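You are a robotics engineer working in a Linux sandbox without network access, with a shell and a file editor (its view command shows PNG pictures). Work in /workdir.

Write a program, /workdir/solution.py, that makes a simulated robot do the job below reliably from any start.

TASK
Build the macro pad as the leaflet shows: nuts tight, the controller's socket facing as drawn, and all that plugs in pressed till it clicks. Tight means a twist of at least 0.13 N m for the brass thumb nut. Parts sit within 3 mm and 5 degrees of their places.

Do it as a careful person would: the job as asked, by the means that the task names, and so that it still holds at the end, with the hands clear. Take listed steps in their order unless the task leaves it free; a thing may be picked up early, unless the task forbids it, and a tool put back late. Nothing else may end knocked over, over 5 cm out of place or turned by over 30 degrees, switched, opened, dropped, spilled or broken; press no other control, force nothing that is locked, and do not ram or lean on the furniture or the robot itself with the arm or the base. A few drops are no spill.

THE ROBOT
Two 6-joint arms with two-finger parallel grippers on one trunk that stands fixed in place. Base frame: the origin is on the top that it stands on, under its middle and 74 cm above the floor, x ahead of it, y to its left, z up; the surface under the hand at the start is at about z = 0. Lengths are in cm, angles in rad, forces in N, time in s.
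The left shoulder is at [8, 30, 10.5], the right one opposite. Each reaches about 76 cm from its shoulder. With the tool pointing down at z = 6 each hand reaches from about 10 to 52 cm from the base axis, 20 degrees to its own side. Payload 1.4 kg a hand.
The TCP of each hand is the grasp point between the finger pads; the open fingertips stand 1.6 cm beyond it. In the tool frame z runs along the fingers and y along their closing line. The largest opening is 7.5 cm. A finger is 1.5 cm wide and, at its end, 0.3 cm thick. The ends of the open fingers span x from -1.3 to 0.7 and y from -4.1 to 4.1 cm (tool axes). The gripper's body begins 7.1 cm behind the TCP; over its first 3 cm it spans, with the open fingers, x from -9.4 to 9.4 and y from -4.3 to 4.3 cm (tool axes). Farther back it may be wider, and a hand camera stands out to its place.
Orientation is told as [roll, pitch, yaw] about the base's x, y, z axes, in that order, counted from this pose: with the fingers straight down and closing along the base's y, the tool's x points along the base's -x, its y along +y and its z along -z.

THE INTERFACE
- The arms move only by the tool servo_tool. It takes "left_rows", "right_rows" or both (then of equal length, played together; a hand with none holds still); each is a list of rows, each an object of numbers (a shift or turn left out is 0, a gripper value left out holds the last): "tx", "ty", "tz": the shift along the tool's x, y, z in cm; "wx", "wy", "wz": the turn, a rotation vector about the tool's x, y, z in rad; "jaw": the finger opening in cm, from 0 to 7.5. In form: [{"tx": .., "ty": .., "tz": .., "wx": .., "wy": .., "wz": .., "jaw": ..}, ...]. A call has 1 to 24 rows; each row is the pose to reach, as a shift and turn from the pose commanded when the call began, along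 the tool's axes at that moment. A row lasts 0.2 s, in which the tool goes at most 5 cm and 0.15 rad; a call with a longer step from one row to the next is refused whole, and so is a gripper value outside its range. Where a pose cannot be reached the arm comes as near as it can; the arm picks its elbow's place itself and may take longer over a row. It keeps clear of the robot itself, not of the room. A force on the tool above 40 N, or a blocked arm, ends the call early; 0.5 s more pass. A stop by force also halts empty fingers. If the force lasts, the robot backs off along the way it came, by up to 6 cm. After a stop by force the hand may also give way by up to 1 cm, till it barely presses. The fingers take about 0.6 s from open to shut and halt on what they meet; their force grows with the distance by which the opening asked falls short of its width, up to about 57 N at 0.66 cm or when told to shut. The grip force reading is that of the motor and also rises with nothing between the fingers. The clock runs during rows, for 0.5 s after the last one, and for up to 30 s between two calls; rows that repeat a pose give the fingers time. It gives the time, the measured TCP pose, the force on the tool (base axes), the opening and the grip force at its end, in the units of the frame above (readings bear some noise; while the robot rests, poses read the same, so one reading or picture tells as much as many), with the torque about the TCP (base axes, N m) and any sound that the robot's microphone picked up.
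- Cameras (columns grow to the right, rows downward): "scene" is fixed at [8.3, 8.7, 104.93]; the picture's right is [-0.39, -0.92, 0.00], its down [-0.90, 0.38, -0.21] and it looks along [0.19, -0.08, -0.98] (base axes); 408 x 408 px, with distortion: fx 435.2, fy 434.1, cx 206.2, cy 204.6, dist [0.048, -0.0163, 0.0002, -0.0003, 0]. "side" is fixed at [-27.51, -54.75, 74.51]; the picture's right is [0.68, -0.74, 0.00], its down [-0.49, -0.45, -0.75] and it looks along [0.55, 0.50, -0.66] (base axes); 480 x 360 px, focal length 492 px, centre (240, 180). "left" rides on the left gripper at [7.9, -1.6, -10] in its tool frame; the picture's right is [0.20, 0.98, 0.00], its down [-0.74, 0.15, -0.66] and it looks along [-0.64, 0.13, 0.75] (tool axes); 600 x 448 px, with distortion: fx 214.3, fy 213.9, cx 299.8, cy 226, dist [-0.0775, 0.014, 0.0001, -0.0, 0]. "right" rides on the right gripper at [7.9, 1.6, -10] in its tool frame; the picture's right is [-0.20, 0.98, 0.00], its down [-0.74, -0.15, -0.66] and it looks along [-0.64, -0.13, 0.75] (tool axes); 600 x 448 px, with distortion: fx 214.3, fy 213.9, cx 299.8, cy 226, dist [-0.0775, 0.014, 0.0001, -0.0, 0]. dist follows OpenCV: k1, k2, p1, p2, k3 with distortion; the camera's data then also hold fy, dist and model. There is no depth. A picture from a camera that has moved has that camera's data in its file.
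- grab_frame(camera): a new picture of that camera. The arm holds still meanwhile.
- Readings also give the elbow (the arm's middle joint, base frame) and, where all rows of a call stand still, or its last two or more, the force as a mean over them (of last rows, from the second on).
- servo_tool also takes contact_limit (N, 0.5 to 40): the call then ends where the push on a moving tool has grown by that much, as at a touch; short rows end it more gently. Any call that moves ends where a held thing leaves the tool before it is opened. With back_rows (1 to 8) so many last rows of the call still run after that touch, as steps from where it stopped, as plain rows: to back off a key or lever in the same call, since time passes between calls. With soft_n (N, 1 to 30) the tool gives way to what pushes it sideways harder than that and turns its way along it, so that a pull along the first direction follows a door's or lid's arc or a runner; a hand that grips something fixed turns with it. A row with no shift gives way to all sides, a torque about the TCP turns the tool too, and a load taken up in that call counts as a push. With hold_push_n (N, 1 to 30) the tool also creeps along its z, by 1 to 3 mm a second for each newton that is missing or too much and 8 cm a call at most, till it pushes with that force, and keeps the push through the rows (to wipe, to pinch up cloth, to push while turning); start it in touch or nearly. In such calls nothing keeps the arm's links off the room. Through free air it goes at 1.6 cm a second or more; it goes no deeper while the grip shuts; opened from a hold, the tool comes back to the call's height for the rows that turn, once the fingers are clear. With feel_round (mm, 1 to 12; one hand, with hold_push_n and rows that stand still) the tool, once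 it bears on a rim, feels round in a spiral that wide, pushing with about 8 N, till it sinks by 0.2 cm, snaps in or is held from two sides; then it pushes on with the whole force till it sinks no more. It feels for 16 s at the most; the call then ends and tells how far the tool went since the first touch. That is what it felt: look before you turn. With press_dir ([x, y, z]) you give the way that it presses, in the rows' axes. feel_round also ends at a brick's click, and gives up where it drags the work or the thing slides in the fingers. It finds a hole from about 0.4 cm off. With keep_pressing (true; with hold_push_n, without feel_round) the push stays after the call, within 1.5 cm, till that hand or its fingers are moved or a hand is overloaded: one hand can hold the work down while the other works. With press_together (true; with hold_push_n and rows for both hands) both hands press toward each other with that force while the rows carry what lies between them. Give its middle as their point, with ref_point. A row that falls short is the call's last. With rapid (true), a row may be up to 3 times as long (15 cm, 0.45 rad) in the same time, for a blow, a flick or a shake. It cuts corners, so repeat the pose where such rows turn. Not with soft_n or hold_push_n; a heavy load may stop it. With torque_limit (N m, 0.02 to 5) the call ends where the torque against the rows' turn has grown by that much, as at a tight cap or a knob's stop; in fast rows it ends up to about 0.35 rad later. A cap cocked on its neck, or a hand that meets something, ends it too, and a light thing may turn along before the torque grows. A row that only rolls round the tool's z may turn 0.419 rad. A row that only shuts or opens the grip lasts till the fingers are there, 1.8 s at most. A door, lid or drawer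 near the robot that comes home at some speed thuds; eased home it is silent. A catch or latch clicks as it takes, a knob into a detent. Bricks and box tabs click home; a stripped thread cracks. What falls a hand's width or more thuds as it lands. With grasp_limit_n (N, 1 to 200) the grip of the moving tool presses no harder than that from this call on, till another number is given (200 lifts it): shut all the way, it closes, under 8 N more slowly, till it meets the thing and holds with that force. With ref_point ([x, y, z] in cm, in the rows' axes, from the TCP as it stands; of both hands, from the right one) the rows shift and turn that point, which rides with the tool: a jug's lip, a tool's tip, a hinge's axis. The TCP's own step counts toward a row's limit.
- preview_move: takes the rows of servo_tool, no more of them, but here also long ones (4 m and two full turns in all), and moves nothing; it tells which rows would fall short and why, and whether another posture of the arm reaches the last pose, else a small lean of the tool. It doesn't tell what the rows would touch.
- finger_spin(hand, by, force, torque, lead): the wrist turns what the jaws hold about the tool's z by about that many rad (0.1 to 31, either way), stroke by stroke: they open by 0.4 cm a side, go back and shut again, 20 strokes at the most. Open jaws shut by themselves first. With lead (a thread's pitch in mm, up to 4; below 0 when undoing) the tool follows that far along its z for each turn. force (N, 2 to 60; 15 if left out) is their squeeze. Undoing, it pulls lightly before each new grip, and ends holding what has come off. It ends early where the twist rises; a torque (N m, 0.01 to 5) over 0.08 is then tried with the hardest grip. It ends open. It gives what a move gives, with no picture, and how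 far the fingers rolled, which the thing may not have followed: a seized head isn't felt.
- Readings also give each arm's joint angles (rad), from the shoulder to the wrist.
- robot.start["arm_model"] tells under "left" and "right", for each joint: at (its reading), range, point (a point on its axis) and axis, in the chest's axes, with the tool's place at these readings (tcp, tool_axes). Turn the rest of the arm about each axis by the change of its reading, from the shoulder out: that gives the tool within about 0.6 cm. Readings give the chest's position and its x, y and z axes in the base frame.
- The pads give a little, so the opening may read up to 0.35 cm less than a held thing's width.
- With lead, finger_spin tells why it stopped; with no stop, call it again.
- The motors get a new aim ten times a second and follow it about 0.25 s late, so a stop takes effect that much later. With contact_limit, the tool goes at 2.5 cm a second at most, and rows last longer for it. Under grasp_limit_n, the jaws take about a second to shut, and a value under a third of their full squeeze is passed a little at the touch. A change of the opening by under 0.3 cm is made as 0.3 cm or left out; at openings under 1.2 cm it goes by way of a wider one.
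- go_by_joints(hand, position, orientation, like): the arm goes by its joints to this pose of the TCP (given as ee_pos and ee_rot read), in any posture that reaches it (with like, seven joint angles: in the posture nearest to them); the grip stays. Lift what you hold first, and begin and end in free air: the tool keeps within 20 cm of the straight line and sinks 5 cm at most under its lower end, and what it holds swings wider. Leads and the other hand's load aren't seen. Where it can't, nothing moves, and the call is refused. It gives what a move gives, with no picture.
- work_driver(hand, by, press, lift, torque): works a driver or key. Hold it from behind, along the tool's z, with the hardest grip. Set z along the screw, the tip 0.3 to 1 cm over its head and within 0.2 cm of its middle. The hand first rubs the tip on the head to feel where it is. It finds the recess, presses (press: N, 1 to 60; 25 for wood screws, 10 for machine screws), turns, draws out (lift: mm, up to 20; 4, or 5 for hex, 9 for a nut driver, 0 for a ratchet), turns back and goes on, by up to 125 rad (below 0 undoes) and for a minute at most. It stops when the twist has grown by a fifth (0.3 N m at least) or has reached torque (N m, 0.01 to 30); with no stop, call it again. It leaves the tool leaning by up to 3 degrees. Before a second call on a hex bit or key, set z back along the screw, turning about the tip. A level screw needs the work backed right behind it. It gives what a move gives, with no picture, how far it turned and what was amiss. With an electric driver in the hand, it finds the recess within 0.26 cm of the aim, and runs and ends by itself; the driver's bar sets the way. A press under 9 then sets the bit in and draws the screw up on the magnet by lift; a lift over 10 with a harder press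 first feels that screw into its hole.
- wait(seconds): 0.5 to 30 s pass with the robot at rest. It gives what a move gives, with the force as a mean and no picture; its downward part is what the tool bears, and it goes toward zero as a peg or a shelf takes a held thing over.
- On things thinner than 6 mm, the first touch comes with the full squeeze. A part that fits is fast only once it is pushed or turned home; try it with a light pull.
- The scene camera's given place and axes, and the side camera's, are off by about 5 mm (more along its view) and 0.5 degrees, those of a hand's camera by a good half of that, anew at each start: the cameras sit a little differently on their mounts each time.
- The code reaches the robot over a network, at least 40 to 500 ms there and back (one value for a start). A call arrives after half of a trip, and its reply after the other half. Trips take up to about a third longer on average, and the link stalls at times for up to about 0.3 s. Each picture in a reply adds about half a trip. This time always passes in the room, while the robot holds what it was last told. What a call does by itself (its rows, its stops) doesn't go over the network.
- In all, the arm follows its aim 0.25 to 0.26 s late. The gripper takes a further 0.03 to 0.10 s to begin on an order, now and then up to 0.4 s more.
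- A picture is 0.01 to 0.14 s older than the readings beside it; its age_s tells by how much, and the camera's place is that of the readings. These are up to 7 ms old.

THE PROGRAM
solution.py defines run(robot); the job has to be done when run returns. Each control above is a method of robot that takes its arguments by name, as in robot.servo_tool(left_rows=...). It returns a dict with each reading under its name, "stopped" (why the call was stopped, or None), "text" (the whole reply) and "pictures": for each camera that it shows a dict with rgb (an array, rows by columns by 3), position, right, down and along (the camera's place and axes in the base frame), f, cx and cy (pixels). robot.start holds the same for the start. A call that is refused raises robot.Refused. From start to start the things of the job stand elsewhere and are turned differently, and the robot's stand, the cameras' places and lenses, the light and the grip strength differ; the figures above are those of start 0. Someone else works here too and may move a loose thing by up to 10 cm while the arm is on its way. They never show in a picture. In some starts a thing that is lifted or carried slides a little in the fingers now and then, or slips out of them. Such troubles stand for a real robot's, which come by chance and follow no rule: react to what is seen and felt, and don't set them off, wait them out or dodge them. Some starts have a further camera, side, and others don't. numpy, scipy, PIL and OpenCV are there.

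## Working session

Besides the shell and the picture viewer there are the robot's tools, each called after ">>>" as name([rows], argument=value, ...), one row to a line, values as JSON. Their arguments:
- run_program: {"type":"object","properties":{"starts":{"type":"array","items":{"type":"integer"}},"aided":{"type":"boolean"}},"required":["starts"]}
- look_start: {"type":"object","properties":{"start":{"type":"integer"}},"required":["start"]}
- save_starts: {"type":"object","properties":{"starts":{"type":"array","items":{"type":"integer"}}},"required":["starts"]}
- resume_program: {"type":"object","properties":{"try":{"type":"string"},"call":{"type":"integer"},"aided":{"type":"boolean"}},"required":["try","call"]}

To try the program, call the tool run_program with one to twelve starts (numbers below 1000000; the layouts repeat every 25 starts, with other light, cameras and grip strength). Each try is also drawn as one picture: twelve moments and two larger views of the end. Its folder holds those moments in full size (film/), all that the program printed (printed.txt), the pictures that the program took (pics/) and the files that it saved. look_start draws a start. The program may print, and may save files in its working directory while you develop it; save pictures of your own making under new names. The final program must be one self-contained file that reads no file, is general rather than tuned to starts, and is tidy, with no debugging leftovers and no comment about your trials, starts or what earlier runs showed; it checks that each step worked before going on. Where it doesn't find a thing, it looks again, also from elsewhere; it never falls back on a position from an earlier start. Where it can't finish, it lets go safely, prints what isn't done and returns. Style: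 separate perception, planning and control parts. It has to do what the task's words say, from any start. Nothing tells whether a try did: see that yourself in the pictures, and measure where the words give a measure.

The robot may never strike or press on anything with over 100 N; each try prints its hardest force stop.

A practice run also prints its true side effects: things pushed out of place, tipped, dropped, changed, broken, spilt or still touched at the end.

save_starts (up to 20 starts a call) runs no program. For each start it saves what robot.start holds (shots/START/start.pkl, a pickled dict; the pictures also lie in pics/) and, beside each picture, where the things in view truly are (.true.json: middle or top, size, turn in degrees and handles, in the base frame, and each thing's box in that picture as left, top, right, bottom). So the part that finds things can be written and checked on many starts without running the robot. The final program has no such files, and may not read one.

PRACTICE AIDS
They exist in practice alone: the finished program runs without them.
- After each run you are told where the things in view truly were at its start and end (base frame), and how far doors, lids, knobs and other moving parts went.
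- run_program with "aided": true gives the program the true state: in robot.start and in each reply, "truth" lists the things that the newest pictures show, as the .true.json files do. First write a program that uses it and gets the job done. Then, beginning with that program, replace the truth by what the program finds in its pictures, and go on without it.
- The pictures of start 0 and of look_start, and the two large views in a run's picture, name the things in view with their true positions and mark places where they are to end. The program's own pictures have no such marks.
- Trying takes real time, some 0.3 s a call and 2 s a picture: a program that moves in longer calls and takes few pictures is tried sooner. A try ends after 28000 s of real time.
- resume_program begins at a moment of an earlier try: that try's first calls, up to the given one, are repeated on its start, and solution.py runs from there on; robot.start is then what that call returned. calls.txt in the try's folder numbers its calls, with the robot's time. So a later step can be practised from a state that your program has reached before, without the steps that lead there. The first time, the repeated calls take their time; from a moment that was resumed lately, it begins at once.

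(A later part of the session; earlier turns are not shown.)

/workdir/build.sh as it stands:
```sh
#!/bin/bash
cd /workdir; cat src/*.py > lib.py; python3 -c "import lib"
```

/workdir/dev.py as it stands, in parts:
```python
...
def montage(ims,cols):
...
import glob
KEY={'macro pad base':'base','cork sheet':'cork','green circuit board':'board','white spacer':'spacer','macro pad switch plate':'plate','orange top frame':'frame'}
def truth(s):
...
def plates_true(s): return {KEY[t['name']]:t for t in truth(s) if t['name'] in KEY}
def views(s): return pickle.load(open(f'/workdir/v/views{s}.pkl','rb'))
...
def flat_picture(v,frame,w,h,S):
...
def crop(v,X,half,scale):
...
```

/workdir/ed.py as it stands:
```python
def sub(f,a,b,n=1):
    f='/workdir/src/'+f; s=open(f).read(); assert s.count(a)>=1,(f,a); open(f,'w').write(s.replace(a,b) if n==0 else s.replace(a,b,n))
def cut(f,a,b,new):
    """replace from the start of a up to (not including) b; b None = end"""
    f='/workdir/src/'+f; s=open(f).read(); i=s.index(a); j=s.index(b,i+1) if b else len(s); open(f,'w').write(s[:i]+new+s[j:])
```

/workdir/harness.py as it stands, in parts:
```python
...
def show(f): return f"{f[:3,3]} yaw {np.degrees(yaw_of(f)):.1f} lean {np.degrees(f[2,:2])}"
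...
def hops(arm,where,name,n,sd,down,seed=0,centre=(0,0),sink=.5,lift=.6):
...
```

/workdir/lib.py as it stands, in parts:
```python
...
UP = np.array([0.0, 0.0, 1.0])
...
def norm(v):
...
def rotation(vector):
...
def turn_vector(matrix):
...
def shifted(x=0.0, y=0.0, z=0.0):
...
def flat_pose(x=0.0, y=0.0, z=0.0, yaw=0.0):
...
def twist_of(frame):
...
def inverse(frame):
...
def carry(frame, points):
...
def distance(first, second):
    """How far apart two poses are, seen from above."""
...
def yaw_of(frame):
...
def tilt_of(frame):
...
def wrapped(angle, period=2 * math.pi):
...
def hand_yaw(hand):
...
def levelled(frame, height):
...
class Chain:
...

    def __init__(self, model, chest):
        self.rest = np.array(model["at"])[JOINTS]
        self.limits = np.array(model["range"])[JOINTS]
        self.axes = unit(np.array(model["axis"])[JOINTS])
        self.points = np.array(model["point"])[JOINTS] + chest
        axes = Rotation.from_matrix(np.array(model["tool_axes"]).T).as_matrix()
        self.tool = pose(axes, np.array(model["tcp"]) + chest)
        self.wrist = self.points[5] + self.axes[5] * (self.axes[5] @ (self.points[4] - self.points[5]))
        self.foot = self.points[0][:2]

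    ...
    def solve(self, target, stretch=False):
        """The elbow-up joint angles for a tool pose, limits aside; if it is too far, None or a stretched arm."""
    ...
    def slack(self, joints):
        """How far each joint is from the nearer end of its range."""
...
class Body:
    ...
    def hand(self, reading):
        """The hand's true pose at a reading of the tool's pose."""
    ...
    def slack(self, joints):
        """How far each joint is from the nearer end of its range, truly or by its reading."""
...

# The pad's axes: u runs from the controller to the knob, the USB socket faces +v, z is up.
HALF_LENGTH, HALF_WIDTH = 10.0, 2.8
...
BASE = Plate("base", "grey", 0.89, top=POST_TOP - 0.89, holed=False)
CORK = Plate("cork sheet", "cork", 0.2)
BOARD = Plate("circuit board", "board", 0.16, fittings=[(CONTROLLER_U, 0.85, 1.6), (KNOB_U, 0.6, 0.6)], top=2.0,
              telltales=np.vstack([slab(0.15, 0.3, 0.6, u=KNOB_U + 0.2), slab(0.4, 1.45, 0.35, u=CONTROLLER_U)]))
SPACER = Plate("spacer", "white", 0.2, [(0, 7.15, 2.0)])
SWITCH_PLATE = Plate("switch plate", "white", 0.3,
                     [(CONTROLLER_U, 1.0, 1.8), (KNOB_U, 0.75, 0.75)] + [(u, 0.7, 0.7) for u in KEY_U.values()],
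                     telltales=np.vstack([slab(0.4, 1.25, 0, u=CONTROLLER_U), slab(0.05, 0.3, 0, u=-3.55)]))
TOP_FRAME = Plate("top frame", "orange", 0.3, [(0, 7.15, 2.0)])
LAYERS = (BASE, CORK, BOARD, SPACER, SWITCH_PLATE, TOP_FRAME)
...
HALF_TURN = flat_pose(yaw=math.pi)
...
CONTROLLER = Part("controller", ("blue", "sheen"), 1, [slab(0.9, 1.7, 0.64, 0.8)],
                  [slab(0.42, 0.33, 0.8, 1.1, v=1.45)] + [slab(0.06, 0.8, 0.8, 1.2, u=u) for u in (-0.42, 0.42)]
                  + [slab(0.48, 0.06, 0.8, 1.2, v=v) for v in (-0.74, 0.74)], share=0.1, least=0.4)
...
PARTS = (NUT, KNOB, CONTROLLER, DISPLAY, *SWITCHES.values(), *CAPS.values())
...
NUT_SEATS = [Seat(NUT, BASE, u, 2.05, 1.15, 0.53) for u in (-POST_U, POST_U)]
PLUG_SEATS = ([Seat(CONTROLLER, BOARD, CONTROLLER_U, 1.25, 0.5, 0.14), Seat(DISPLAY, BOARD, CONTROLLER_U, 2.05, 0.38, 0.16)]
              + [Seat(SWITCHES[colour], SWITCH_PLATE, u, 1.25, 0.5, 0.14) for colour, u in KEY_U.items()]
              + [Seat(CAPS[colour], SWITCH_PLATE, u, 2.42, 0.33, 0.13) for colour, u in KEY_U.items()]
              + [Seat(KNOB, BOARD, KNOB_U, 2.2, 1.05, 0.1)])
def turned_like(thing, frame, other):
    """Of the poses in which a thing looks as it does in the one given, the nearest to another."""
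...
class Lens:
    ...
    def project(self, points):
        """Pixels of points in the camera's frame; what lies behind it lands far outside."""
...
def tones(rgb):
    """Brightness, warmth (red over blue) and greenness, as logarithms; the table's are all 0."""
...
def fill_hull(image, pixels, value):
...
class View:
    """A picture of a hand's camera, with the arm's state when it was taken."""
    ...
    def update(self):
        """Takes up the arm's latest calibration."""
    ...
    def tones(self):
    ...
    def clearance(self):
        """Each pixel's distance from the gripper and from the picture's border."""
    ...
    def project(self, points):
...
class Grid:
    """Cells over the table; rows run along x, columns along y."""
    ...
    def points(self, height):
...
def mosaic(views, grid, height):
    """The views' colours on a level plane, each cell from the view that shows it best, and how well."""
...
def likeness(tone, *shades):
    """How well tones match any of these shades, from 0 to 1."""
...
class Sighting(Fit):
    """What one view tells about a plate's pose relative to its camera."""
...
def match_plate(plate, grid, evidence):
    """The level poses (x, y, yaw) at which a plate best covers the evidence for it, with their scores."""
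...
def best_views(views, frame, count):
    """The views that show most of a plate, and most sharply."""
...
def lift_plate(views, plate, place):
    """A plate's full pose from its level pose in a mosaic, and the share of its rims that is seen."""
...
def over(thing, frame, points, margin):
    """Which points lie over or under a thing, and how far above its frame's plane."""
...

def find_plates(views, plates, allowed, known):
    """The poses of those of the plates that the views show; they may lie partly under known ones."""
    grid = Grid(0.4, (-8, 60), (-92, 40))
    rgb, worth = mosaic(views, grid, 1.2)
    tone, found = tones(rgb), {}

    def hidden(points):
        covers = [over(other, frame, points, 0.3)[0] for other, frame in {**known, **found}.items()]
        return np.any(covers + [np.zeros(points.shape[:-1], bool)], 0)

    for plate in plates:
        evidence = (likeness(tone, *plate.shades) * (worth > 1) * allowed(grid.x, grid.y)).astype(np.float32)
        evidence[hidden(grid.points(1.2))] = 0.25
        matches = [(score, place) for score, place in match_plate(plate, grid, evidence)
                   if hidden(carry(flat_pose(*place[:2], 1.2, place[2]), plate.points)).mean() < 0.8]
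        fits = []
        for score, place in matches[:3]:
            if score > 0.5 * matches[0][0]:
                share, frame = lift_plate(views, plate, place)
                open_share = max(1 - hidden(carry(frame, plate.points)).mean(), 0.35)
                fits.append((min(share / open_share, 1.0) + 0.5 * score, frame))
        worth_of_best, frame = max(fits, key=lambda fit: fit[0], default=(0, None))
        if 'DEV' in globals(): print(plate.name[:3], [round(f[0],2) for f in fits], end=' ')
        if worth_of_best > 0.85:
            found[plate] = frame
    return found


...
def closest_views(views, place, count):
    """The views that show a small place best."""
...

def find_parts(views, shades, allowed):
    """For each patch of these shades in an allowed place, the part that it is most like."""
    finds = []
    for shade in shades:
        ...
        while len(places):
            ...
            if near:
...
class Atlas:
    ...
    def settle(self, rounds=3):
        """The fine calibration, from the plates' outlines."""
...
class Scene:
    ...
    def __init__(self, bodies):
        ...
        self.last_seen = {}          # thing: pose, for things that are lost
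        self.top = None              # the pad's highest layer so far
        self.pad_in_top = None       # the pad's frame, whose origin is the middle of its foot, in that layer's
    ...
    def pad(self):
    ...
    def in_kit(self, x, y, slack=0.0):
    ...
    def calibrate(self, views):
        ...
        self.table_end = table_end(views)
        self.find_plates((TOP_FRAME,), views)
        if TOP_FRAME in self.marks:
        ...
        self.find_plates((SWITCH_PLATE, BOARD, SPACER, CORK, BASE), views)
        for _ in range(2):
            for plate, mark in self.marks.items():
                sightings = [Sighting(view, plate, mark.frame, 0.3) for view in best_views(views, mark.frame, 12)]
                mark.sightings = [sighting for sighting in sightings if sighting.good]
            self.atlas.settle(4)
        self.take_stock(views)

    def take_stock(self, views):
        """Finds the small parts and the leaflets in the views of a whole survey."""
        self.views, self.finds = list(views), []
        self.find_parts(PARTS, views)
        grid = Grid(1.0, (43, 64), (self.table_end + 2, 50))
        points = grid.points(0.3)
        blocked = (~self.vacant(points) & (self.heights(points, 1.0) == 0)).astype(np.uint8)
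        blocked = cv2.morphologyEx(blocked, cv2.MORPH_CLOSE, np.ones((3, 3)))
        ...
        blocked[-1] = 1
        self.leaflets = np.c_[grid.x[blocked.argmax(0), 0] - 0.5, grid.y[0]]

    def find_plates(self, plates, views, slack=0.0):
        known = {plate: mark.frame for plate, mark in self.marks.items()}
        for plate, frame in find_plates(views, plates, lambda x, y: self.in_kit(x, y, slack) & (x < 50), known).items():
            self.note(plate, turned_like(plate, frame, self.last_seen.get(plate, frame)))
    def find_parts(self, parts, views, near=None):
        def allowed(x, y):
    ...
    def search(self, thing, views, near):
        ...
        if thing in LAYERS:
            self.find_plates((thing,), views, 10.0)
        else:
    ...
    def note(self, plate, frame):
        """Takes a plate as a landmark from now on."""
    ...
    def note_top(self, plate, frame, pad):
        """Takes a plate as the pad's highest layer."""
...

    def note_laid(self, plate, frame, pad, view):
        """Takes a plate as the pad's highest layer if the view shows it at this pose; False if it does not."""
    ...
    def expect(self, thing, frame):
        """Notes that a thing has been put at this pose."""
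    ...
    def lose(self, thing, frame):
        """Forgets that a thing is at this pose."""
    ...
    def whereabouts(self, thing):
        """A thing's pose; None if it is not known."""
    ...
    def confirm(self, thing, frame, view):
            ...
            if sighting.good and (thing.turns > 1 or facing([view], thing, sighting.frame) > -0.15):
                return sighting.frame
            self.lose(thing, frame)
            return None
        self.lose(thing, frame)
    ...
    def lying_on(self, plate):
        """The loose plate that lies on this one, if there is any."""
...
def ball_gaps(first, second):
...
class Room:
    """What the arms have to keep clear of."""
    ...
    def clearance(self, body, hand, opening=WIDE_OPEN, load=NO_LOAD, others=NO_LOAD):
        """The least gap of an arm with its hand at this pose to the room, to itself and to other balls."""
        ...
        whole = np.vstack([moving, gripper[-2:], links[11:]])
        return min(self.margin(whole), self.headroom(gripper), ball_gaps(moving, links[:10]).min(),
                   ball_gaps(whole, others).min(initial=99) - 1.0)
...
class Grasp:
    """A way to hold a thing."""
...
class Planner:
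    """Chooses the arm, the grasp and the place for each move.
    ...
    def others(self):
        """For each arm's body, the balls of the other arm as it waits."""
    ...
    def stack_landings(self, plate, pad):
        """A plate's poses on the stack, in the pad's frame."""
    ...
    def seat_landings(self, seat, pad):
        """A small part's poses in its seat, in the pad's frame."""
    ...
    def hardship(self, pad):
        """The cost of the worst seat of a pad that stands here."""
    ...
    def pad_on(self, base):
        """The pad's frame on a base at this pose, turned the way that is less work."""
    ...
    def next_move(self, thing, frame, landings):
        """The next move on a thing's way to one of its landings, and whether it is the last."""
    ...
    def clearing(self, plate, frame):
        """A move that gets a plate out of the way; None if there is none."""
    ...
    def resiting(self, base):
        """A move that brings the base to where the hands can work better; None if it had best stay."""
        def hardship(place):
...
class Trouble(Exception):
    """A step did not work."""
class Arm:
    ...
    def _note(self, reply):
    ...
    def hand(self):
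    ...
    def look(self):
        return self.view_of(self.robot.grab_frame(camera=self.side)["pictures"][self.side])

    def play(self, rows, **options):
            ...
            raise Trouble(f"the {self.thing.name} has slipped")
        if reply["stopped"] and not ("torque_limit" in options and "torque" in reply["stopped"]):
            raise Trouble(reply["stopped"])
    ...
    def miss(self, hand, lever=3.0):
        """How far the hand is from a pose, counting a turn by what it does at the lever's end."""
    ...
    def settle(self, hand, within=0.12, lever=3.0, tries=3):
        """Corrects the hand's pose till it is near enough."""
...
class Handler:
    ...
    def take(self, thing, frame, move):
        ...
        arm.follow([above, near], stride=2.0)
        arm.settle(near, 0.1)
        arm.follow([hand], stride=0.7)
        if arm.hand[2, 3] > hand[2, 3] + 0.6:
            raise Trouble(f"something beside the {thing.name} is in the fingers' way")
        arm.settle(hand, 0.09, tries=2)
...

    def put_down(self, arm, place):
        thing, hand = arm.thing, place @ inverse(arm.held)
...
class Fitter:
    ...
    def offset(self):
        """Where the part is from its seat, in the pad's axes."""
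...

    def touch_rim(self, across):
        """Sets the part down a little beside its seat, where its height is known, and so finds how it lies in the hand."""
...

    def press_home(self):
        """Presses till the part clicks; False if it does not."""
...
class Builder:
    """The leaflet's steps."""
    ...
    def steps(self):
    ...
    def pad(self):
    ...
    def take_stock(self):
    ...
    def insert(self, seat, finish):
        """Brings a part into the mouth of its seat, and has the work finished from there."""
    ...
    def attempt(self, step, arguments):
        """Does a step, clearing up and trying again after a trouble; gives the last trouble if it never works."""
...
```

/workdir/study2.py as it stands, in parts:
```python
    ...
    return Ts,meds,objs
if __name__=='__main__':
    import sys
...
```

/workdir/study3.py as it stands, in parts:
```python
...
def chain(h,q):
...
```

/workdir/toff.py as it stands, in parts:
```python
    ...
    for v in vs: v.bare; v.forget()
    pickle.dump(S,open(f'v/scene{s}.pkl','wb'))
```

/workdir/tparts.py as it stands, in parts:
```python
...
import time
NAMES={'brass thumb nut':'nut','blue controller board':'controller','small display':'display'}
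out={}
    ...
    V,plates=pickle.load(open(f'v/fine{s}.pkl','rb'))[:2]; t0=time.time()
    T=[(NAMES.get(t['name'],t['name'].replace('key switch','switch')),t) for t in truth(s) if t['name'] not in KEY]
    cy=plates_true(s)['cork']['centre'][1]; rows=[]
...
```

```bash
cd /workdir; python3 - <<'EOF'
from ed import *
sub('32_plates.py','''        if 'DEV' in globals(): print(plate.name[:3], [round(f[0],2) for f in fits], end=' ')\n''','''        if 'DEV' in globals(): print(plate.name[:3], *[round(f[0],2) for f in fits], end=' ')\n''')
sub('32_plates.py','def find_plates(views, plates, allowed, known):','def find_plates(views, plates, allowed, known, refuted):')
sub('32_plates.py','''    """The poses of those of the plates that the views show; they may lie partly under known ones."""''','''    """The poses of those of the plates that the views show.

    They may lie partly under known plates; places where a close look has not borne one out count less.
    """''')
sub('32_plates.py','''                fits.append((min(share / open_share, 1.0) + 0.5 * score, frame))''','''                doubt = 0.15 * sum(distance(frame, old) < 0.8 for old in refuted[plate])
                fits.append((min(share / open_share, 1.0) + 0.5 * score - doubt, frame))''')
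sub('40_scene.py','''(x < 50), known).items():''','''(x < 50), known, self.refuted).items():''')
sub('40_scene.py','''        self.top = None ''','''        self.refuted = collections.defaultdict(list)      # plate: poses at which a close look did not show it
        self.top = None ''')
sub('40_scene.py','''                return sighting.frame
            self.lose(thing, frame)''','''                return sighting.frame
            self.refuted[thing].append(frame)
            self.lose(thing, frame)''')
cut('40_scene.py','''        self.find_plates((TOP_FRAME,), views)''','''    def take_stock''','''        for _ in range(2):
            for plate in (TOP_FRAME, SWITCH_PLATE, BOARD, SPACER, CORK, BASE):
                if plate not in self.marks or not self.marks[plate].sightings:
                    self.marks.pop(plate, None)
                    self.find_plates((plate,), views)
                if plate is TOP_FRAME and plate in self.marks:
                    self.kit_end = self.marks[plate].frame[1, 3] + 14
            for plate, mark in self.marks.items():
                sightings = [Sighting(view, plate, mark.frame, 0.3) for view in best_views(views, mark.frame, 12)]
                mark.sightings = [sighting for sighting in sightings if sighting.good]
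            self.atlas.settle(4)
        self.take_stock(views)

''')
# one plate per call
cut('32_plates.py','def find_plates(',None,'''def find_plate(views, plate, allowed, known, refuted):
    """A plate's pose, or None if the views do not show it.

    It may lie partly under the known plates; poses that a close look has refuted count less.
    """
    def hidden(points):
        return np.any([over(other, frame, points, 0.3)[0] for other, frame in known] + [np.zeros(points.shape[:-1], bool)], 0)

    grid = Grid(0.4, (-8, 60), (-92, 40))
    rgb, worth = mosaic(views, grid, 1.2)
    evidence = (likeness(tones(rgb), *plate.shades) * (worth > 1) * allowed(grid.x, grid.y)).astype(np.float32)
    evidence[hidden(grid.points(1.2))] = 0.25
    matches = [(score, place) for score, place in match_plate(plate, grid, evidence)
               if hidden(carry(flat_pose(*place[:2], 1.2, place[2]), plate.points)).mean() < 0.8]
    fits = [(0.85, None)]
    for score, place in matches[:3]:
        if score > 0.5 * matches[0][0]:
            share, frame = lift_plate(views, plate, place)
            in_sight = max(1 - hidden(carry(frame, plate.points)).mean(), 0.35)
            doubt = 0.15 * sum(distance(frame, old) < 0.8 for old in refuted)
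            fits.append((min(share / in_sight, 1.0) + 0.5 * score - doubt, frame))
    if 'DEV' in globals(): print(plate.name[:3], *[round(f[0],2) for f in fits[1:]], end=' ')
    return max(fits, key=lambda fit: fit[0])[1]


''')
cut('40_scene.py','''    def find_plates(''','''    def find_parts(''','''    def find_plate(self, plate, views, slack=0.0):
        known = [(other, mark.frame) for other, mark in self.marks.items()]
        frame = find_plate(views, plate, lambda x, y: self.in_kit(x, y, slack) & (x < 50), known, self.refuted[plate])
        if frame is not None:
            self.note(plate, turned_like(plate, frame, self.last_seen[plate]) if plate in self.last_seen else frame)

''')
sub('40_scene.py','self.find_plates((plate,), views)','self.find_plate(plate, views)')
sub('40_scene.py','self.find_plates((thing,), views, 10.0)','self.find_plate(thing, views, 10.0)')
sub('40_scene.py','''blocked.argmax(0), 0] - 0.5''','''blocked.argmax(0), 0] - 1.0''')
EOF
./build.sh; (python3 toff.py 0 2 4 6 8 10 12 14 > tmp/a.txt 2>&1 &  python3 toff.py 1 3 5 7 9 11 13 > tmp/b.txt 2>&1; wait); cat tmp/a.txt tmp/b.txt | sed -e 's/ end .*leaf.*]//' | grep -E " (7|9|11|13|1) ba"; cat tmp/a.txt tmp/b.txt | grep -c MISS
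cat > tplan.py <<'EOF'
# offline: play the whole job through the planner
from lib import *
from dev import *
import sys,time
np.set_printoptions(suppress=True,linewidth=200,precision=1)
def load(s):
    S=pickle.load(open(f'v/scene{s}.pkl','rb')); N={t.name:t for t in LAYERS+PARTS}
    S.marks={N[p.name]:m for p,m in S.marks.items()}; S.finds=[f._replace(part=N[f.part.name]) for f in S.finds]; S.refuted.clear()
    return S
def desc(m): return f"{m.body.side[0]}{m.cost:.1f}"+(f"p{np.degrees(math.asin(-(rotation(-UP*m.grasp.yaw)@m.grasp.hand[:3,:3])[0,2])):.0f}" if abs(m.grasp.hand[2,2])<.99 else '')+('E' if m.grasp.width==1.15 else '')
def play(s):
    S=load(s); R=Room(S); P=Planner(R,S.atlas.bodies); o=[]; t0=time.time(); slow=0
    def move(thing,frame,m,tag):
        o.append(f"{tag}{desc(m)}>{m.target[:2,3].astype(int).tolist()}".replace(' ','')); S.lose(thing,frame); S.expect(thing,m.target); clear(thing,frame)
    def clear(thing,frame):
        if thing in LAYERS and thing is not BASE: return
        for v in S.views: fill_hull(v.bare,v.project(carry(frame,thing.corners*1.2)),1)
    def uncover(t):
        while t in LAYERS and (c:=S.lying_on(t)):
            f=S.whereabouts(c); m=P.clearing(c,f)
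            if m is None: o.append('NOCLEAR'); return
            move(c,f,m,'clear-'+c.name[:4]+':')
    uncover(BASE); b=S.whereabouts(BASE); h=[P.hardship(levelled(b,0)@t) for t in (np.eye(4),HALF_TURN)]
    o.append(f"base{b[:2,3].astype(int).tolist()} h={h[0]:.1f},{h[1]:.1f}"); m=P.resiting(b)
    if m: move(BASE,b,m,'site:'); b=m.target
    S.note_top(BASE,b,P.pad_on(b)); pad=S.pad; o.append(f"({time.time()-t0:.0f}s)")
    for job in LAYERS[1:]+tuple(NUT_SEATS+PLUG_SEATS):
        t=job if job in LAYERS else job.part; nm=t.name.split(); nm=nm[0][:3]+(nm[1][0] if len(nm)>1 else '')
        if S.whereabouts(t) is None: o.append(nm+':unseen'); continue
        uncover(t); L=P.stack_landings(t,pad) if job in LAYERS else P.seat_landings(job,pad)
        for i in range(4):
            t1=time.time(); f=S.whereabouts(t); m,final=P.next_move(t,f,L); slow=max(slow,time.time()-t1)
            if m is None: o.append(f"{nm}:NONE{f[:2,3]}"); break
            if final:
                o.append(f"{nm}:{desc(m)}"); S.lose(t,f); clear(t,f)
                if job in LAYERS: S.note_top(t,pad@m.target,pad)
                break
            move(t,f,m,f"{nm}{f[:2,3].astype(int).tolist()}:")
    print(s,' '.join(o),f'{time.time()-t0:.0f}s/{slow:.0f}',flush=True)
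if __name__=='__main__':
    for s in sys.argv[1:]: play(int(s))
EOF
(python3 tplan.py 0 2 4 6 8 10 12 14 > tmp/a.txt 2>&1 &  python3 tplan.py 1 3 5 7 9 11 13 > tmp/b.txt 2>&1; wait); cat tmp/a.txt tmp/b.txt
```

```text
top 1.33 swi 1.37 0.71 cir 1.12 0.81 spa 1.1 cor 1.27 bas 1.37 1 ba 0.2,-0.2,0.1 y-0|co 0.3,-0.2,-0.0 y-0|bo 0.2,-0.1,0.1 y-1|sp 0.2,-0.2,0.0 y0|pl 0.2,-0.1,-0.1 y-0|fr 0.3,-0.1,-0.0 y-0 12 s
top 1.28 swi 1.33 0.67 cir 1.3 0.87 spa 1.27 0.31 0.35 cor 1.07 0.81 0.91 bas 1.26 0.65 7 ba 0.1,0.0,0.0 y-0|co 0.0,0.1,-0.0 y0|bo 0.0,0.0,-0.0 y-0|sp 0.1,-0.0,0.0 y0|pl -0.1,0.1,-0.0 y0|fr -0.0,0.0,-0.1 y0 14 s
top 0.94 swi 1.04 0.67 0.63 cir 0.93 0.66 0.53 spa 1.03 cor 0.82 0.87 bas 1.23 0.82 0.38 cor 1.02 9 ba -0.4,0.1,0.1 y-0|co -0.2,0.2,-0.0 y-0|bo -0.3,0.1,-0.1 y0|sp -0.3,0.0,0.0 y-0|pl -0.3,0.1,-0.1 y0|fr -0.2,0.1,-0.1 y0 13 s
top 1.27 swi 1.3 0.52 0.62 cir 1.17 0.75 0.8 spa 0.77 0.54 0.45 cor 1.38 1.37 bas 1.32 0.89 0.74 spa 0.75 1.03 0.49 11 ba -0.3,-0.0,0.1 y-1|co -0.2,-0.2,-0.0 y-0|bo -0.3,-0.2,-0.1 y-0|sp -0.0,-0.2,-0.0 y-1|pl -0.1,0.0,-0.0 y-0|fr -0.0,-0.1,-0.1 y-0 12 s
top 1.23 swi 1.26 0.77 0.58 cir 1.25 0.87 0.87 spa 1.26 0.64 cor 1.18 bas 1.17 0.5 0.7 13 ba -0.1,-0.1,0.1 y0|co -0.1,0.0,0.1 y1|bo 0.0,-0.1,0.0 y-0|sp 0.0,-0.0,-0.0 y0|pl -0.3,0.0,-0.0 y-0|fr -0.2,0.1,-0.1 y0 12 s
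0
0 base[16, -5] h=inf,inf site:l0.4>[20,-7] (4s) cors:r0.2 cirb:r0.0 spa:r0.9 swip:l0.0 topf:l0.2 nut:l0.8 nut:r0.2 con:r0.9 dis:r0.3 reds:r0.4 yels:r0.0 gres:l0.0 blus:r0.0 redk:l0.0 yelk:r0.0 grek[45,2]:l1.2p-11>[32,9] grek:l0.0 bluk:l0.1 kno:r0.0 6s/1
2 base[17, -14] h=inf,inf site:r0.1>[19,-11] (2s) cors:r0.2 cirb:r0.7 spa:r0.2 swip:r0.0 topf:l0.6 nut:r0.1 nut:r0.1 con:r1.4 dis:r0.7 reds:r0.5 yels:r0.3 gres:l0.0 blus:r0.5 redk:l0.2 yelk:r0.3 grek[56,6]:l2.3p-32>[32,11] grek:l0.1 bluk:l0.1 kno:r0.4 4s/1
4 base[24, -38] h=0.3,0.3 (1s) cors:r0.4 cirb:r0.2 spa:r0.9p-11 swip:r0.0 topf:r0.4 nut:r0.1 nut:r0.1 con:r1.7 dis:r2.0 reds:r0.0 yels:r0.0 gres:r0.0 blus:r0.0 redk:r0.5 yelk:unseen grek:r0.0 bluk:r0.4 kno[11,-35]:r2.5p23>[16,-49] kno:r0.0 4s/1
6 base[24, -17] h=0.3,0.3 (2s) clear-circ:r0.8E>[16,-30] cors:r0.2 cirb:r1.3E spa:r0.9 swip:r0.0 topf:r1.1p-11 nut:r0.1 nut:r0.7 con:r3.5 dis:r0.3 reds:r0.3 yels[50,-46]:r1.0p-11>[32,-51] yels:r0.3 gres:r0.7 blus:r0.3 redk[8,-3]:l1.8p23>[14,-3] redk:r0.3 yelk:r0.4 grek:r0.7 bluk:r0.3 kno:r0.0 5s/1
8 base[24, -9] h=0.3,0.3 (1s) cors:r0.4 cirb:r1.4p11E spa:r0.2 swip:l0.5 topf:l0.8 nut:r0.2 nut[30,19]:l0.0>[18,5] nut:r0.1 con:r0.6 dis:r0.3 reds:l0.1 yels:r1.0 gres[29,13]:l0.0>[20,3] gres:r0.3 blus:r0.6 redk:l0.2 yelk:l0.9 grek:r0.3 bluk:unseen kno:r0.3 4s/0
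10 base[24, -29] h=0.3,0.3 (2s) cors:r0.2 cirb:r0.2 spa:r0.2 swip:r0.0 topf:r0.7 nut:r0.6 nut:r0.9 con:unseen dis:r0.0 reds:r0.0 yels:r0.0 gres:r0.0 blus[14,-29]:r4.1p32>[32,-23] blus:r0.0 redk:r0.0 yelk:r0.0 grek:r0.0 bluk:r0.2 kno:r0.0 4s/1
12 base[23, -21] h=0.3,0.3 (2s) cors:r0.2 cirb:r1.4 spa:r0.2 swip:r0.0 topf:r1.0p-11 nut[53,3]:l1.7p-23>[32,-9] nut:r0.1 nut:r0.4 con:r1.0 dis:r2.1 reds:r0.3 yels:r0.5 gres[46,0]:l1.3p11>[30,-7] gres:r0.0 blus:r0.2 redk:r0.5 yelk[49,4]:l1.7p-23>[32,-9] yelk:r0.3 grek:r0.0 bluk:r0.0 kno:r0.0 4s/1
14 base[22, -1] h=0.3,0.3 (2s) cors:r0.2 cirb:r1.1 spa:r0.2 swip:l0.1 topf:l0.3 nut:r3.5 nut:l1.0 con:r1.9 dis:r0.0 reds:r0.0 yels:r0.0 gres:r0.0 blus:r0.0 redk:r0.0 yelk:unseen grek:l0.0 bluk:l0.5 kno:l0.0 4s/1
1 base[24, -38] h=0.3,0.3 (2s) cors:r0.2 cirb:r0.7 spa:r0.8p-11 swip:r0.0 topf:r0.2 nut:r0.1 nut:r0.1 con:r2.3 dis:r0.6 reds:r0.3 yels:r0.1 gres:r0.0 blus:r0.2 redk:r0.7 yelk:r0.0 grek[55,-14]:r3.3p-23>[34,-15] grek:r0.0 bluk:r1.5 kno[50,-65]:r4.7p-40>[32,-51] kno:r0.0 4s/1
3 base[12, -12] h=inf,inf site:r0.2>[14,-12] (3s) cors:r0.2 cirb:r3.2 spa:r1.6 swip:l0.0 topf:l0.6 nut:r1.5 nut:r0.8 con:r1.1 dis:r0.3 reds:r0.3 yels:r0.4 gres:r0.3 blus:r0.0 redk:l0.0 yelk:r0.3 grek:l0.0 bluk:l0.3 kno:r0.0 5s/1
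5 base[14, 0] h=0.3,0.3 (2s) cors:r0.2 cirb:r1.6p11E spa:r0.2 swip:l0.0 topf:l0.2 nut:l0.1 nut:r0.1 con:r0.9 dis:r1.3 reds:r1.6 yels:r0.3 gres:r0.5 blus:r0.3 redk:l0.1 yelk:l0.2 grek:l0.3 bluk:l0.0 kno:l0.1 3s/0
7 base[28, -27] h=0.3,0.3 (2s) clear-circ:r0.4>[14,-52] cors:r0.5 cirb:r0.8E spa:r1.1 swip:r0.0 topf:r0.4 nut:r0.1 nut:r0.6 con:r0.9 dis[44,-60]:r2.1p-23>[28,-51] dis:r0.0 reds:r0.2 yels[14,-36]:r1.6p23>[22,-41] yels:r0.0 gres:r0.1 blus:r0.5 redk:r0.0 yelk:r0.7 grek:r0.0 bluk:r0.0 kno:r0.0 5s/1
9 base[23, -17] h=0.3,0.3 (2s) clear-circ:r0.8E>[11,-49] cors:r1.4 cirb:r0.8E spa:r0.0 swip:r0.0 topf:r0.9p-11 nut:r0.1 nut:r0.1 con:r0.5 dis:l0.6 reds:NONE[ 11.6 -25.5] yels:r0.5 gres:r0.3 blus:r1.3 redk:r0.3 yelk:r0.3 grek:r0.3 bluk:r0.2 kno:r2.1 5s/1
11 base[15, -62] h=1.4,1.4 (1s) cors:r0.7 cirb:r0.8E spa:r1.3p-11 swip:r0.0 topf:r0.7 nut:r2.4 nut:r0.1 con[35,-18]:l3.2p-40>[30,-24] con:r0.3 dis:r0.3 reds:r0.4 yels:r0.3 gres:r0.3 blus:r0.3 redk:r0.3 yelk:r1.1 grek:r0.3 bluk:r0.3 kno:r0.3 3s/0
13 base[9, -15] h=inf,1.1 (2s) clear-circ:r0.5>[11,-44] cors:r0.2 cirb:r0.8E spa:r0.0 swip:r0.0 topf:l0.6 nut[50,15]:l1.1p-11>[32,9] nut:r0.2 nut:r1.1 con[8,1]:l2.3p23>[12,5] con:r0.3 dis:r0.3 reds:r0.3 yels:r0.0 gres:r0.0 blus:r0.2 redk:l0.8 yelk:r0.0 grek:r0.0 bluk:unseen kno:r0.5 5s/1
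```

```bash
cd /workdir; cat > t.py <<'EOF'
from tplan import *
S=load(13); T=plates_true(13)
for k in ('cork','board'): print(T[k])
for p in (CORK,BOARD):
    f=S.marks[p].frame; print(f[:3,3],np.round(f[2,:3],3).tolist(),len(S.marks[p].sightings))
f=S.marks[CORK].frame; vs=best_views(S.views,f,4)
ims=[up(flat_picture(v,f,30,20,10)[0],1.3) for v in vs[:2]]
S=load(9); R=Room(S); P=Planner(R,S.atlas.bodies); t=SWITCHES['red']; f=S.whereabouts(t); print(f[:3,3],np.degrees(yaw_of(f)))
ims+=[crop(v,f[:3,3],65,3) for v in closest_views(S.views,f[:3,3],2)]
cv2.imwrite('v/a.png',montage(ims,2))
for body in S.atlas.bodies:
  for yaw in ALONG+ACROSS:
    o=[]
    for pitch in (-.9,-.7,-.55,-.4,-.2,0,.2,.4,.55,.7,.9):
        g=Grasp([0,0,.3+.55*abs(pitch)],yaw,pitch,1.43,1.1,0); h=f@g.hand
        j=body.chain.solve(h)
        if j is None: continue
        sl=body.slack(j)
        o.append(f"{pitch}: J{sl.argmin()+1} {sl.min():.2f}"+(f" c{R.clearance(body,h,2.5,others=P.others[body]):.1f}/{R.clearance(body,shifted(z=3.5)@h,2.5,others=P.others[body]):.1f}" if sl.min()>0 else ''))
    print(body.side,round(yaw,1),' | '.join(o))
print(S.atlas.bodies[0].chain.limits.round(2).tolist())
EOF
python3 t.py
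```

```text
{'name': 'cork sheet', 'centre': [39.6, -18.0, 1.7], 'size': [20.0, 5.6, 0.2], 'yaw': -90.0, 'tilt': 4, 'foot_top_z': [0.9, 2.5]}
{'name': 'green circuit board', 'centre': [33.4, -31.0, 1.8], 'size': [20.0, 5.6, 2.1], 'yaw': 72.0, 'tilt': 4, 'foot_top_z': [0.0, 3.6]}
[ 39.5 -18.    1.9] [0.072, 0.003, 0.997] 6
[ 33.4 -31.    0.9] [0.077, -0.003, 0.997] 8
[ 11.6 -25.5   0. ] 16.640171015799098
right 0.0 -0.9: J6 -0.75 | -0.7: J6 -0.19 | -0.55: J4 0.14 c-4.4/-2.8 | -0.4: J3 0.26 c-3.8/-2.9 | -0.2: J3 0.30 c-2.3/-1.9 | 0: J3 0.37 c-0.9/-0.5 | 0.2: J3 0.45 c-1.2/-0.4 | 0.4: J4 0.42 c-0.7/-0.1 | 0.55: J4 0.38 c0.1/0.3 | 0.7: J4 0.33 c-1.6/0.9 | 0.9: J4 0.25 c-4.0/-0.5
right 3.1 -0.9: J6 -0.99 | -0.7: J6 -0.94 | -0.55: J6 -0.90 | -0.4: J6 -0.83 | -0.2: J6 -0.66 | 0: J6 -0.20 | 0.2: J4 0.03 c-5.4/-inf | 0.4: J4 0.13 c-5.9/-inf | 0.55: J1 -0.02 | 0.7: J1 -0.10 | 0.9: J1 -0.53
right 1.6 -0.9: J6 -0.64 | -0.7: J6 -0.34 | -0.55: J6 0.01 c-inf/-inf | -0.4: J4 0.22 c-4.7/-3.5 | -0.2: J3 0.31 c-4.2/-3.1 | 0: J3 0.33 c-3.0/-2.4 | 0.2: J3 0.38 c-1.4/-1.4 | 0.4: J4 0.43 c-1.5/-1.0 | 0.55: J4 0.41 c-1.7/-1.3 | 0.7: J4 0.38 c-1.4/-1.3 | 0.9: J4 0.33 c-2.0/-1.0
right -1.6 -0.9: J6 -0.81 | -0.7: J6 -0.66 | -0.55: J6 -0.50 | -0.4: J6 -0.28 | -0.2: J6 0.17 c-4.4/-3.4 | 0: J4 0.26 c-4.3/-3.3 | 0.2: J3 0.28 c-4.1/-2.7 | 0.4: J3 0.30 c-3.7/-2.8 | 0.55: J3 0.32 c-2.7/-2.7 | 0.7: J3 0.36 c-1.7/-2.3 | 0.9: J3 0.43 c-2.0/-1.6
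left 0.0 
left 3.1 
left 1.6 0.2: J6 -0.89 | 0.4: J6 -0.88 | 0.55: J6 -0.89 | 0.7: J6 -0.90 | 0.9: J6 -0.93
left -1.6 -0.9: J3 1.33 c-1.0/0.0 | -0.7: J4 1.20 c-0.8/-0.8 | -0.55: J4 0.89 c-2.4/-2.3 | -0.4: J4 0.52 c-3.4/-3.3
[[-2.58, 3.02], [-1.54, 2.06], [0.03, 3.05], [-1.54, 1.54], [0.03, 3.11], [-2.06, 2.06]]
```

View /workdir/v/a.png

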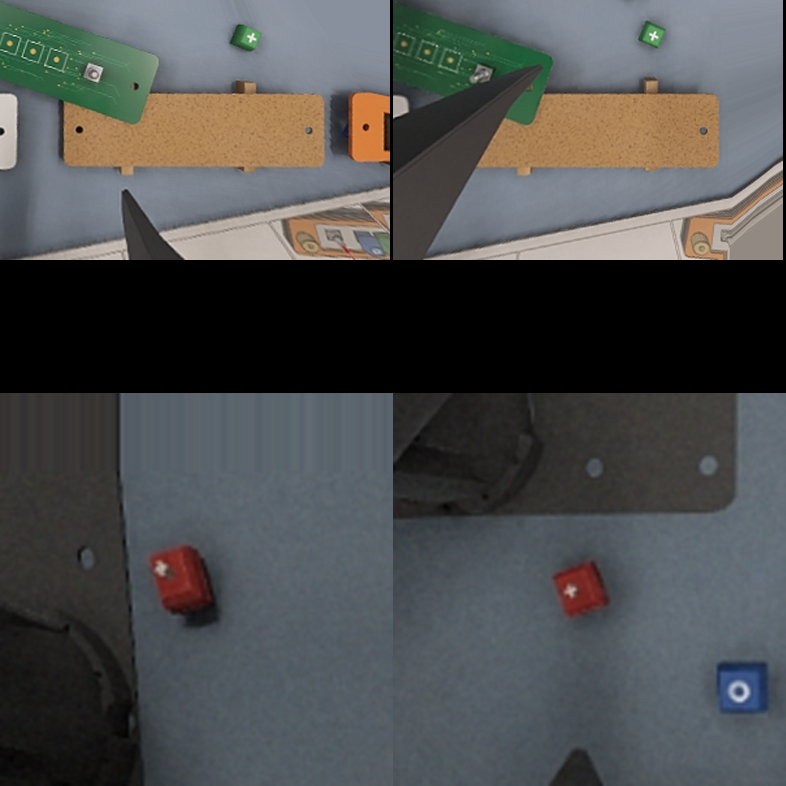

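```bash
cd /workdir; df -h /workdir | tail -1; du -sh runs v; python3 - <<'EOF'
from ed import *
sub('50_room.py','ball_gaps(moving, links[:10]).min(),','ball_gaps(moving, links[:10]).min() + 0.6,')
sub('65_handler.py','''        arm.settle(near, 0.1)
''','''        arm.settle(near, 0.1)
        if arm.miss(near) > 0.5:
            raise Trouble(f"the hand does not get to the {thing.name}")
''')
sub('32_plates.py','''    if 'DEV' in globals(): print(plate.name[:3], *[round(f[0],2) for f in fits[1:]], end=' ')\n''','')
EOF
cat > devtail.py <<'EOF'

# ------------------------------------------------ development wrappers (not part of the final program)
import pickle, time, traceback, os, json, gzip, copy
np.set_printoptions(suppress=True, linewidth=200, precision=2, floatmode='maxprec')
OPT = dict(limit=1e9, stop_on_trouble=False, last_step=None, resume=None)
#OPTIONS
class D: t0 = time.time(); t = 0; calls = 0; truth = []; reply = {}; log = open('log.txt', 'w', buffering=1); step = 0; B = None; recs = open('recs.pkl', 'wb')
class Enough(BaseException): pass
def P(*a): print(f"{D.t:6.1f} c{D.calls}", *a, file=D.log)
def deg(t): return t * [1, 1, 1, 57.3, 57.3, 57.3]
def show(f): return f"{f[:3,3]} y{np.degrees(yaw_of(f)):.0f} t{np.degrees(tilt_of(f)):.1f}"
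TN = {'base': 'macro pad base', 'circuit board': 'green circuit board', 'spacer': 'white spacer', 'switch plate': 'macro pad switch plate', 'top frame': 'orange top frame', 'controller': 'blue controller board'}
def true_of(thing, near):
    n = TN.get(thing.name, thing.name.replace(' switch', ' key switch'))
    c = [t for t in D.truth if n in t['name']]
    if not c: return 'true ?'
    t = min(c, key=lambda t: norm(np.array(t['centre']) - near[:3, 3]))
    mid = (thing.corners[:, 2].min() * (thing in LAYERS) + max(thing.top, 1.5 * ('switch' in thing.name and thing not in LAYERS), 1.2 * (thing is CONTROLLER))) / 2
    d = np.array(t['centre']) - carry(near, [0, 0, mid])
    return f"true-bel {d} dy{wrapped(t['yaw'] - np.degrees(yaw_of(near)), 360 / (thing.turns or 3600)):.0f} tilt{t['tilt']}"
NAMED = {t.name: t for t in LAYERS + PARTS}
class Pk(pickle.Pickler):
    def persistent_id(self, o):
        if isinstance(o, (Plate, Part)): return o.name
        if isinstance(o, Spy): return 'robot'
    def reducer_override(self, o):
        if isinstance(o, View):
            d = {k: v for k, v in vars(o).items() if k not in ('rgb', 'tones', 'clearance')}
            if 'raw' in d and all(o is not v for v in D.B.scene.views[-1:]): d['bare'] = o.bare; d.pop('raw'); d.pop('free')
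            return View.__new__, (View,), d
        return NotImplemented
def checkpoint(name):
    with gzip.open(name + '.pkl.gz', 'wb', 1) as f: Pk(f).dump(D.B)
def load_checkpoint(path, robot):
    class U(pickle.Unpickler):
        def persistent_load(self, k): return robot if k == 'robot' else NAMED[k]
        def find_class(self, m, n): return globals()[n] if n.split('.')[0] in globals() and isinstance(globals().get(n), type) else super().find_class(m, n)
    return U(gzip.open(path)).load()
class Spy:
    def __init__(s, r): s.r, s.start, s.Refused = r, r.start, r.Refused
    def __getattr__(s, name):
        def call(**k):
            if time.time() - D.t0 > OPT['limit'] or os.path.exists('/workdir/tmp/stop'): raise Enough()
            r = getattr(s.r, name)(**k); D.calls += 1; D.t = r.get('t', D.t); D.truth = r.get('truth') or D.truth
            if name != 'grab_frame':
                D.reply = r; x = [l for l in r['text'].split('\n') if l and not l.startswith(('left', 'right', 'chest', 't:'))]
                if x: P('   !', x)
            return r
        return call
def wrap(owner, name):
    def deco(f):
        old = owner[name] if isinstance(owner, dict) else getattr(owner, name)
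        new = lambda *a, **k: f(old, *a, **k)
        owner.__setitem__(name, new) if isinstance(owner, dict) else setattr(owner, name, new)
    return deco
G = globals()
def feel(arm): return f"w{arm.opening} gf{D.reply.get(arm.side+'_finger_force')} F{D.reply.get(arm.side+'_contact_force')}"
@wrap(Trouble, '__init__')
def _(old, self, *a):
    old(self, *a); P('TROUBLE', *a, [f.name for f in traceback.extract_stack() if f.name not in ('_', '<lambda>', 'run')][-5:])
    for arm in D.B.handler.arms:
        if arm.thing: P('   held', show(arm.hand @ arm.held), true_of(arm.thing, arm.hand @ arm.held), feel(arm))
    if OPT['stop_on_trouble']: raise Enough()
@wrap(Arm, 'look')
def _(old, arm):
    v = old(arm); S = D.B.scene
    pickle.dump(dict(call=D.calls, side=arm.side, reading=arm.reading, opening=arm.opening, errors=arm.body.errors.copy(), mount=arm.body.mount, balls=v.robot_balls, table=v.table,
                     thing=arm.thing and arm.thing.name, held=arm.held, top=S.top and S.top.name, pad=S.pad if S.top in S.marks else None, truth=D.truth, step=D.step,
                     where=[f.name for f in traceback.extract_stack() if f.name not in ('_', '<lambda>', 'look')][-1]), D.recs); D.recs.flush()
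    return v
@wrap(Handler, 'tour')
def _(old, *a, **k):
    v = old(*a, **k); P('tour', len(v), 'views'); return v
@wrap(Scene, 'take_stock')
def _(old, S, views):
    old(S, views); P('table', S.table_end, round(S.kit_end), 'leaflet', S.leaflets[S.leaflets[:, 1] < S.kit_end, 0].min())
    P('plates', *[f"{p.name[:4]} {show(m.frame)} n{len(m.sightings)};" for p, m in S.marks.items()])
    P('finds', *[f"{f.part.name} {f.score:.2f} {f.frame[:2,3].round(0)};" for f in S.finds])
@wrap(Scene, 'search')
def _(old, S, thing, views, near):
    old(S, thing, views, near); f = S.whereabouts(thing); P('search', thing.name, len(views), 'views:', None if f is None else show(f) + ' ' + true_of(thing, f))
@wrap(Scene, 'confirm')
def _(old, S, thing, frame, view):
    f = old(S, thing, frame, view)
    P('  confirm', 'NO ' + true_of(thing, frame) if f is None else f"{deg(twist_of(inverse(frame) @ f))} {true_of(thing, f)}", [round(x.score, 2) for x in S.finds if x.part is thing]); return f
@wrap(Handler, 'take')
def _(old, H, thing, frame, m):
    g = m.grasp; P('take', thing.name, show(frame), m.body.side, f"cost {m.cost:.1f} yaw {np.degrees(g.yaw):.0f} at {g.hand[:3,3]} pitch {np.degrees(math.acos(min(-g.hand[2,2],1))):.0f} fit={g.fitting} touch={g.touching}")
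    arm = old(H, thing, frame, m)
    if arm: P('  taken', feel(arm), 'held', deg(twist_of(g.hand @ arm.held)), true_of(thing, arm.hand @ arm.held))
    return arm
@wrap(Handler, 'put_down')
def _(old, H, arm, place):
    t = arm.thing; P('put', t.name, show(place)); old(H, arm, place); f = H.scene.marks[t].frame if t in LAYERS else H.scene.finds[-1].frame; P('  put', show(f), true_of(t, f))
@wrap(Fit, '__init__')
def _(old, f, *a):
    old(f, *a); D.fit = f
@wrap(G, 'in_hand')
def _(old, view, thing, guess):
    r = old(view, thing, guess); f = D.fit; P('  in hand', 'ok' if r is not None else 'NO', f"{f.agreeing}/{f.shown}", deg(twist_of(view.hand) * 0 + np.r_[view.hand[:3, :3].T @ (f.frame - guess)[:3, 3], view.hand[:3, :3].T @ turn_vector(f.frame @ inverse(guess))]), true_of(thing, guess if r is None else r)); return r
@wrap(Scene, 'pad_in')
def _(old, S, view):
    was = S.pad; r = old(S, view); f = D.fit; P('  pad', f"{f.agreeing}/{f.shown} good={f.good}", 'NO' if r is None else deg(twist_of(inverse(was) @ r))[[0, 1, 2, 5]]); return r
@wrap(Scene, 'note_laid')
def _(old, S, plate, frame, pad, view):
    r = old(S, plate, frame, pad, view); f = D.fit; P('  laid', r, f"{f.agreeing}/{f.shown}", deg(twist_of(inverse(frame) @ f.frame)), true_of(plate, frame)); return r
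@wrap(Builder, 'thread')
def _(old, B, arm, target, across):
    r = old(B, arm, target, across); P('  thread', r is not None, across, deg(twist_of(inverse(B.scene.pad @ target) @ arm.hand @ arm.held)), feel(arm)); return r
@wrap(Fitter, 'touch_rim')
def _(old, F, across):
    h = F.arm.held; old(F, across); P('  rim', F.offset(), 'held moved', (F.arm.held - h)[:3, 3], feel(F.arm), true_of(F.seat.part, F.arm.hand @ F.arm.held), f"yaw {np.degrees(wrapped(hand_yaw(F.arm.hand) - yaw_of(F.pad))):.0f}")
@wrap(Fitter, 'seek')
def _(old, F, search, hops):
    D.hops = []; D.F = F; r = old(F, search, hops); D.F = None; P('  seek', r, len(D.hops), *D.hops); return r
@wrap(Arm, 'nudge')
def _(old, arm, s):
    old(arm, s)
    if getattr(D, 'F', None): D.hops.append(D.F.offset())
@wrap(Fitter, 'press_home')
def _(old, F):
    r = old(F); P('  home', r, F.offset(), feel(F.arm), true_of(F.seat.part, F.arm.hand @ F.arm.held)); return r
@wrap(Arm, 'twirl')
def _(old, arm, place, yaw, jaw, step, **k):
    y = hand_yaw(arm.hand); r = old(arm, place, yaw, jaw, step, **k)
    if k != {'rapid': True}:
        n = sorted((t for t in D.truth if 'nut' in t['name']), key=lambda t: norm(np.array(t['centre']) - place))[:1]
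        P('  twirl', r, k.get('torque_limit'), f"{wrapped(hand_yaw(arm.hand) - y):.2f}", arm.hand[:3, 3] - place, feel(arm), 'Tz', D.reply[arm.side + '_torque'][2], [(t['centre'][2], t['yaw']) for t in n])
    return r
def run(robot):
    spy = Spy(robot); first = 0
    try:
        if OPT['resume']:
            D.B = B = load_checkpoint(OPT['resume'], spy); first = int(OPT['resume'].split('step')[-1][:2]); r = spy.wait(seconds=.5)
            for arm in B.handler.arms: arm._note(r)
        else: D.B = B = Builder(spy)
        for D.step, (name, step, args) in list(enumerate(B.steps()))[first:]:
            P(f"===== {D.step} {name} (real {time.time() - D.t0:.0f} s, cpu {time.process_time():.0f})")
            if D.step: checkpoint(f'step{D.step:02}')
            if B.attempt(step, args): P('GAVE UP'); print('gave up', name); break
            if D.step == OPT['last_step']: break
        else: P('DONE'); print('done')
        B.attempt(B.withdraw, ())
    except Enough: P('ENOUGH'); checkpoint('last')
    except Exception: P('EXCEPTION', traceback.format_exc()); print('exception'); checkpoint('last')
    P(f"end real {time.time() - D.t0:.0f} s")
EOF
cat > mkdev.sh <<'EOF'
#!/bin/bash
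# ./mkdev.sh "limit=600, stop_on_trouble=True"
cd /workdir; ./build.sh && (cat lib.py; sed "s|^#OPTIONS|OPT.update($1)|" devtail.py) > solution.py; rm -f tmp/stop; cd tmp; python3 -c "import sys; sys.path.insert(0,'..'); import solution"
EOF
chmod +x mkdev.sh; ./mkdev.sh "limit=720"
```

```text
/dev/vda        252G  3.8G   78G   5% /
1.7G	runs
701M	v
```

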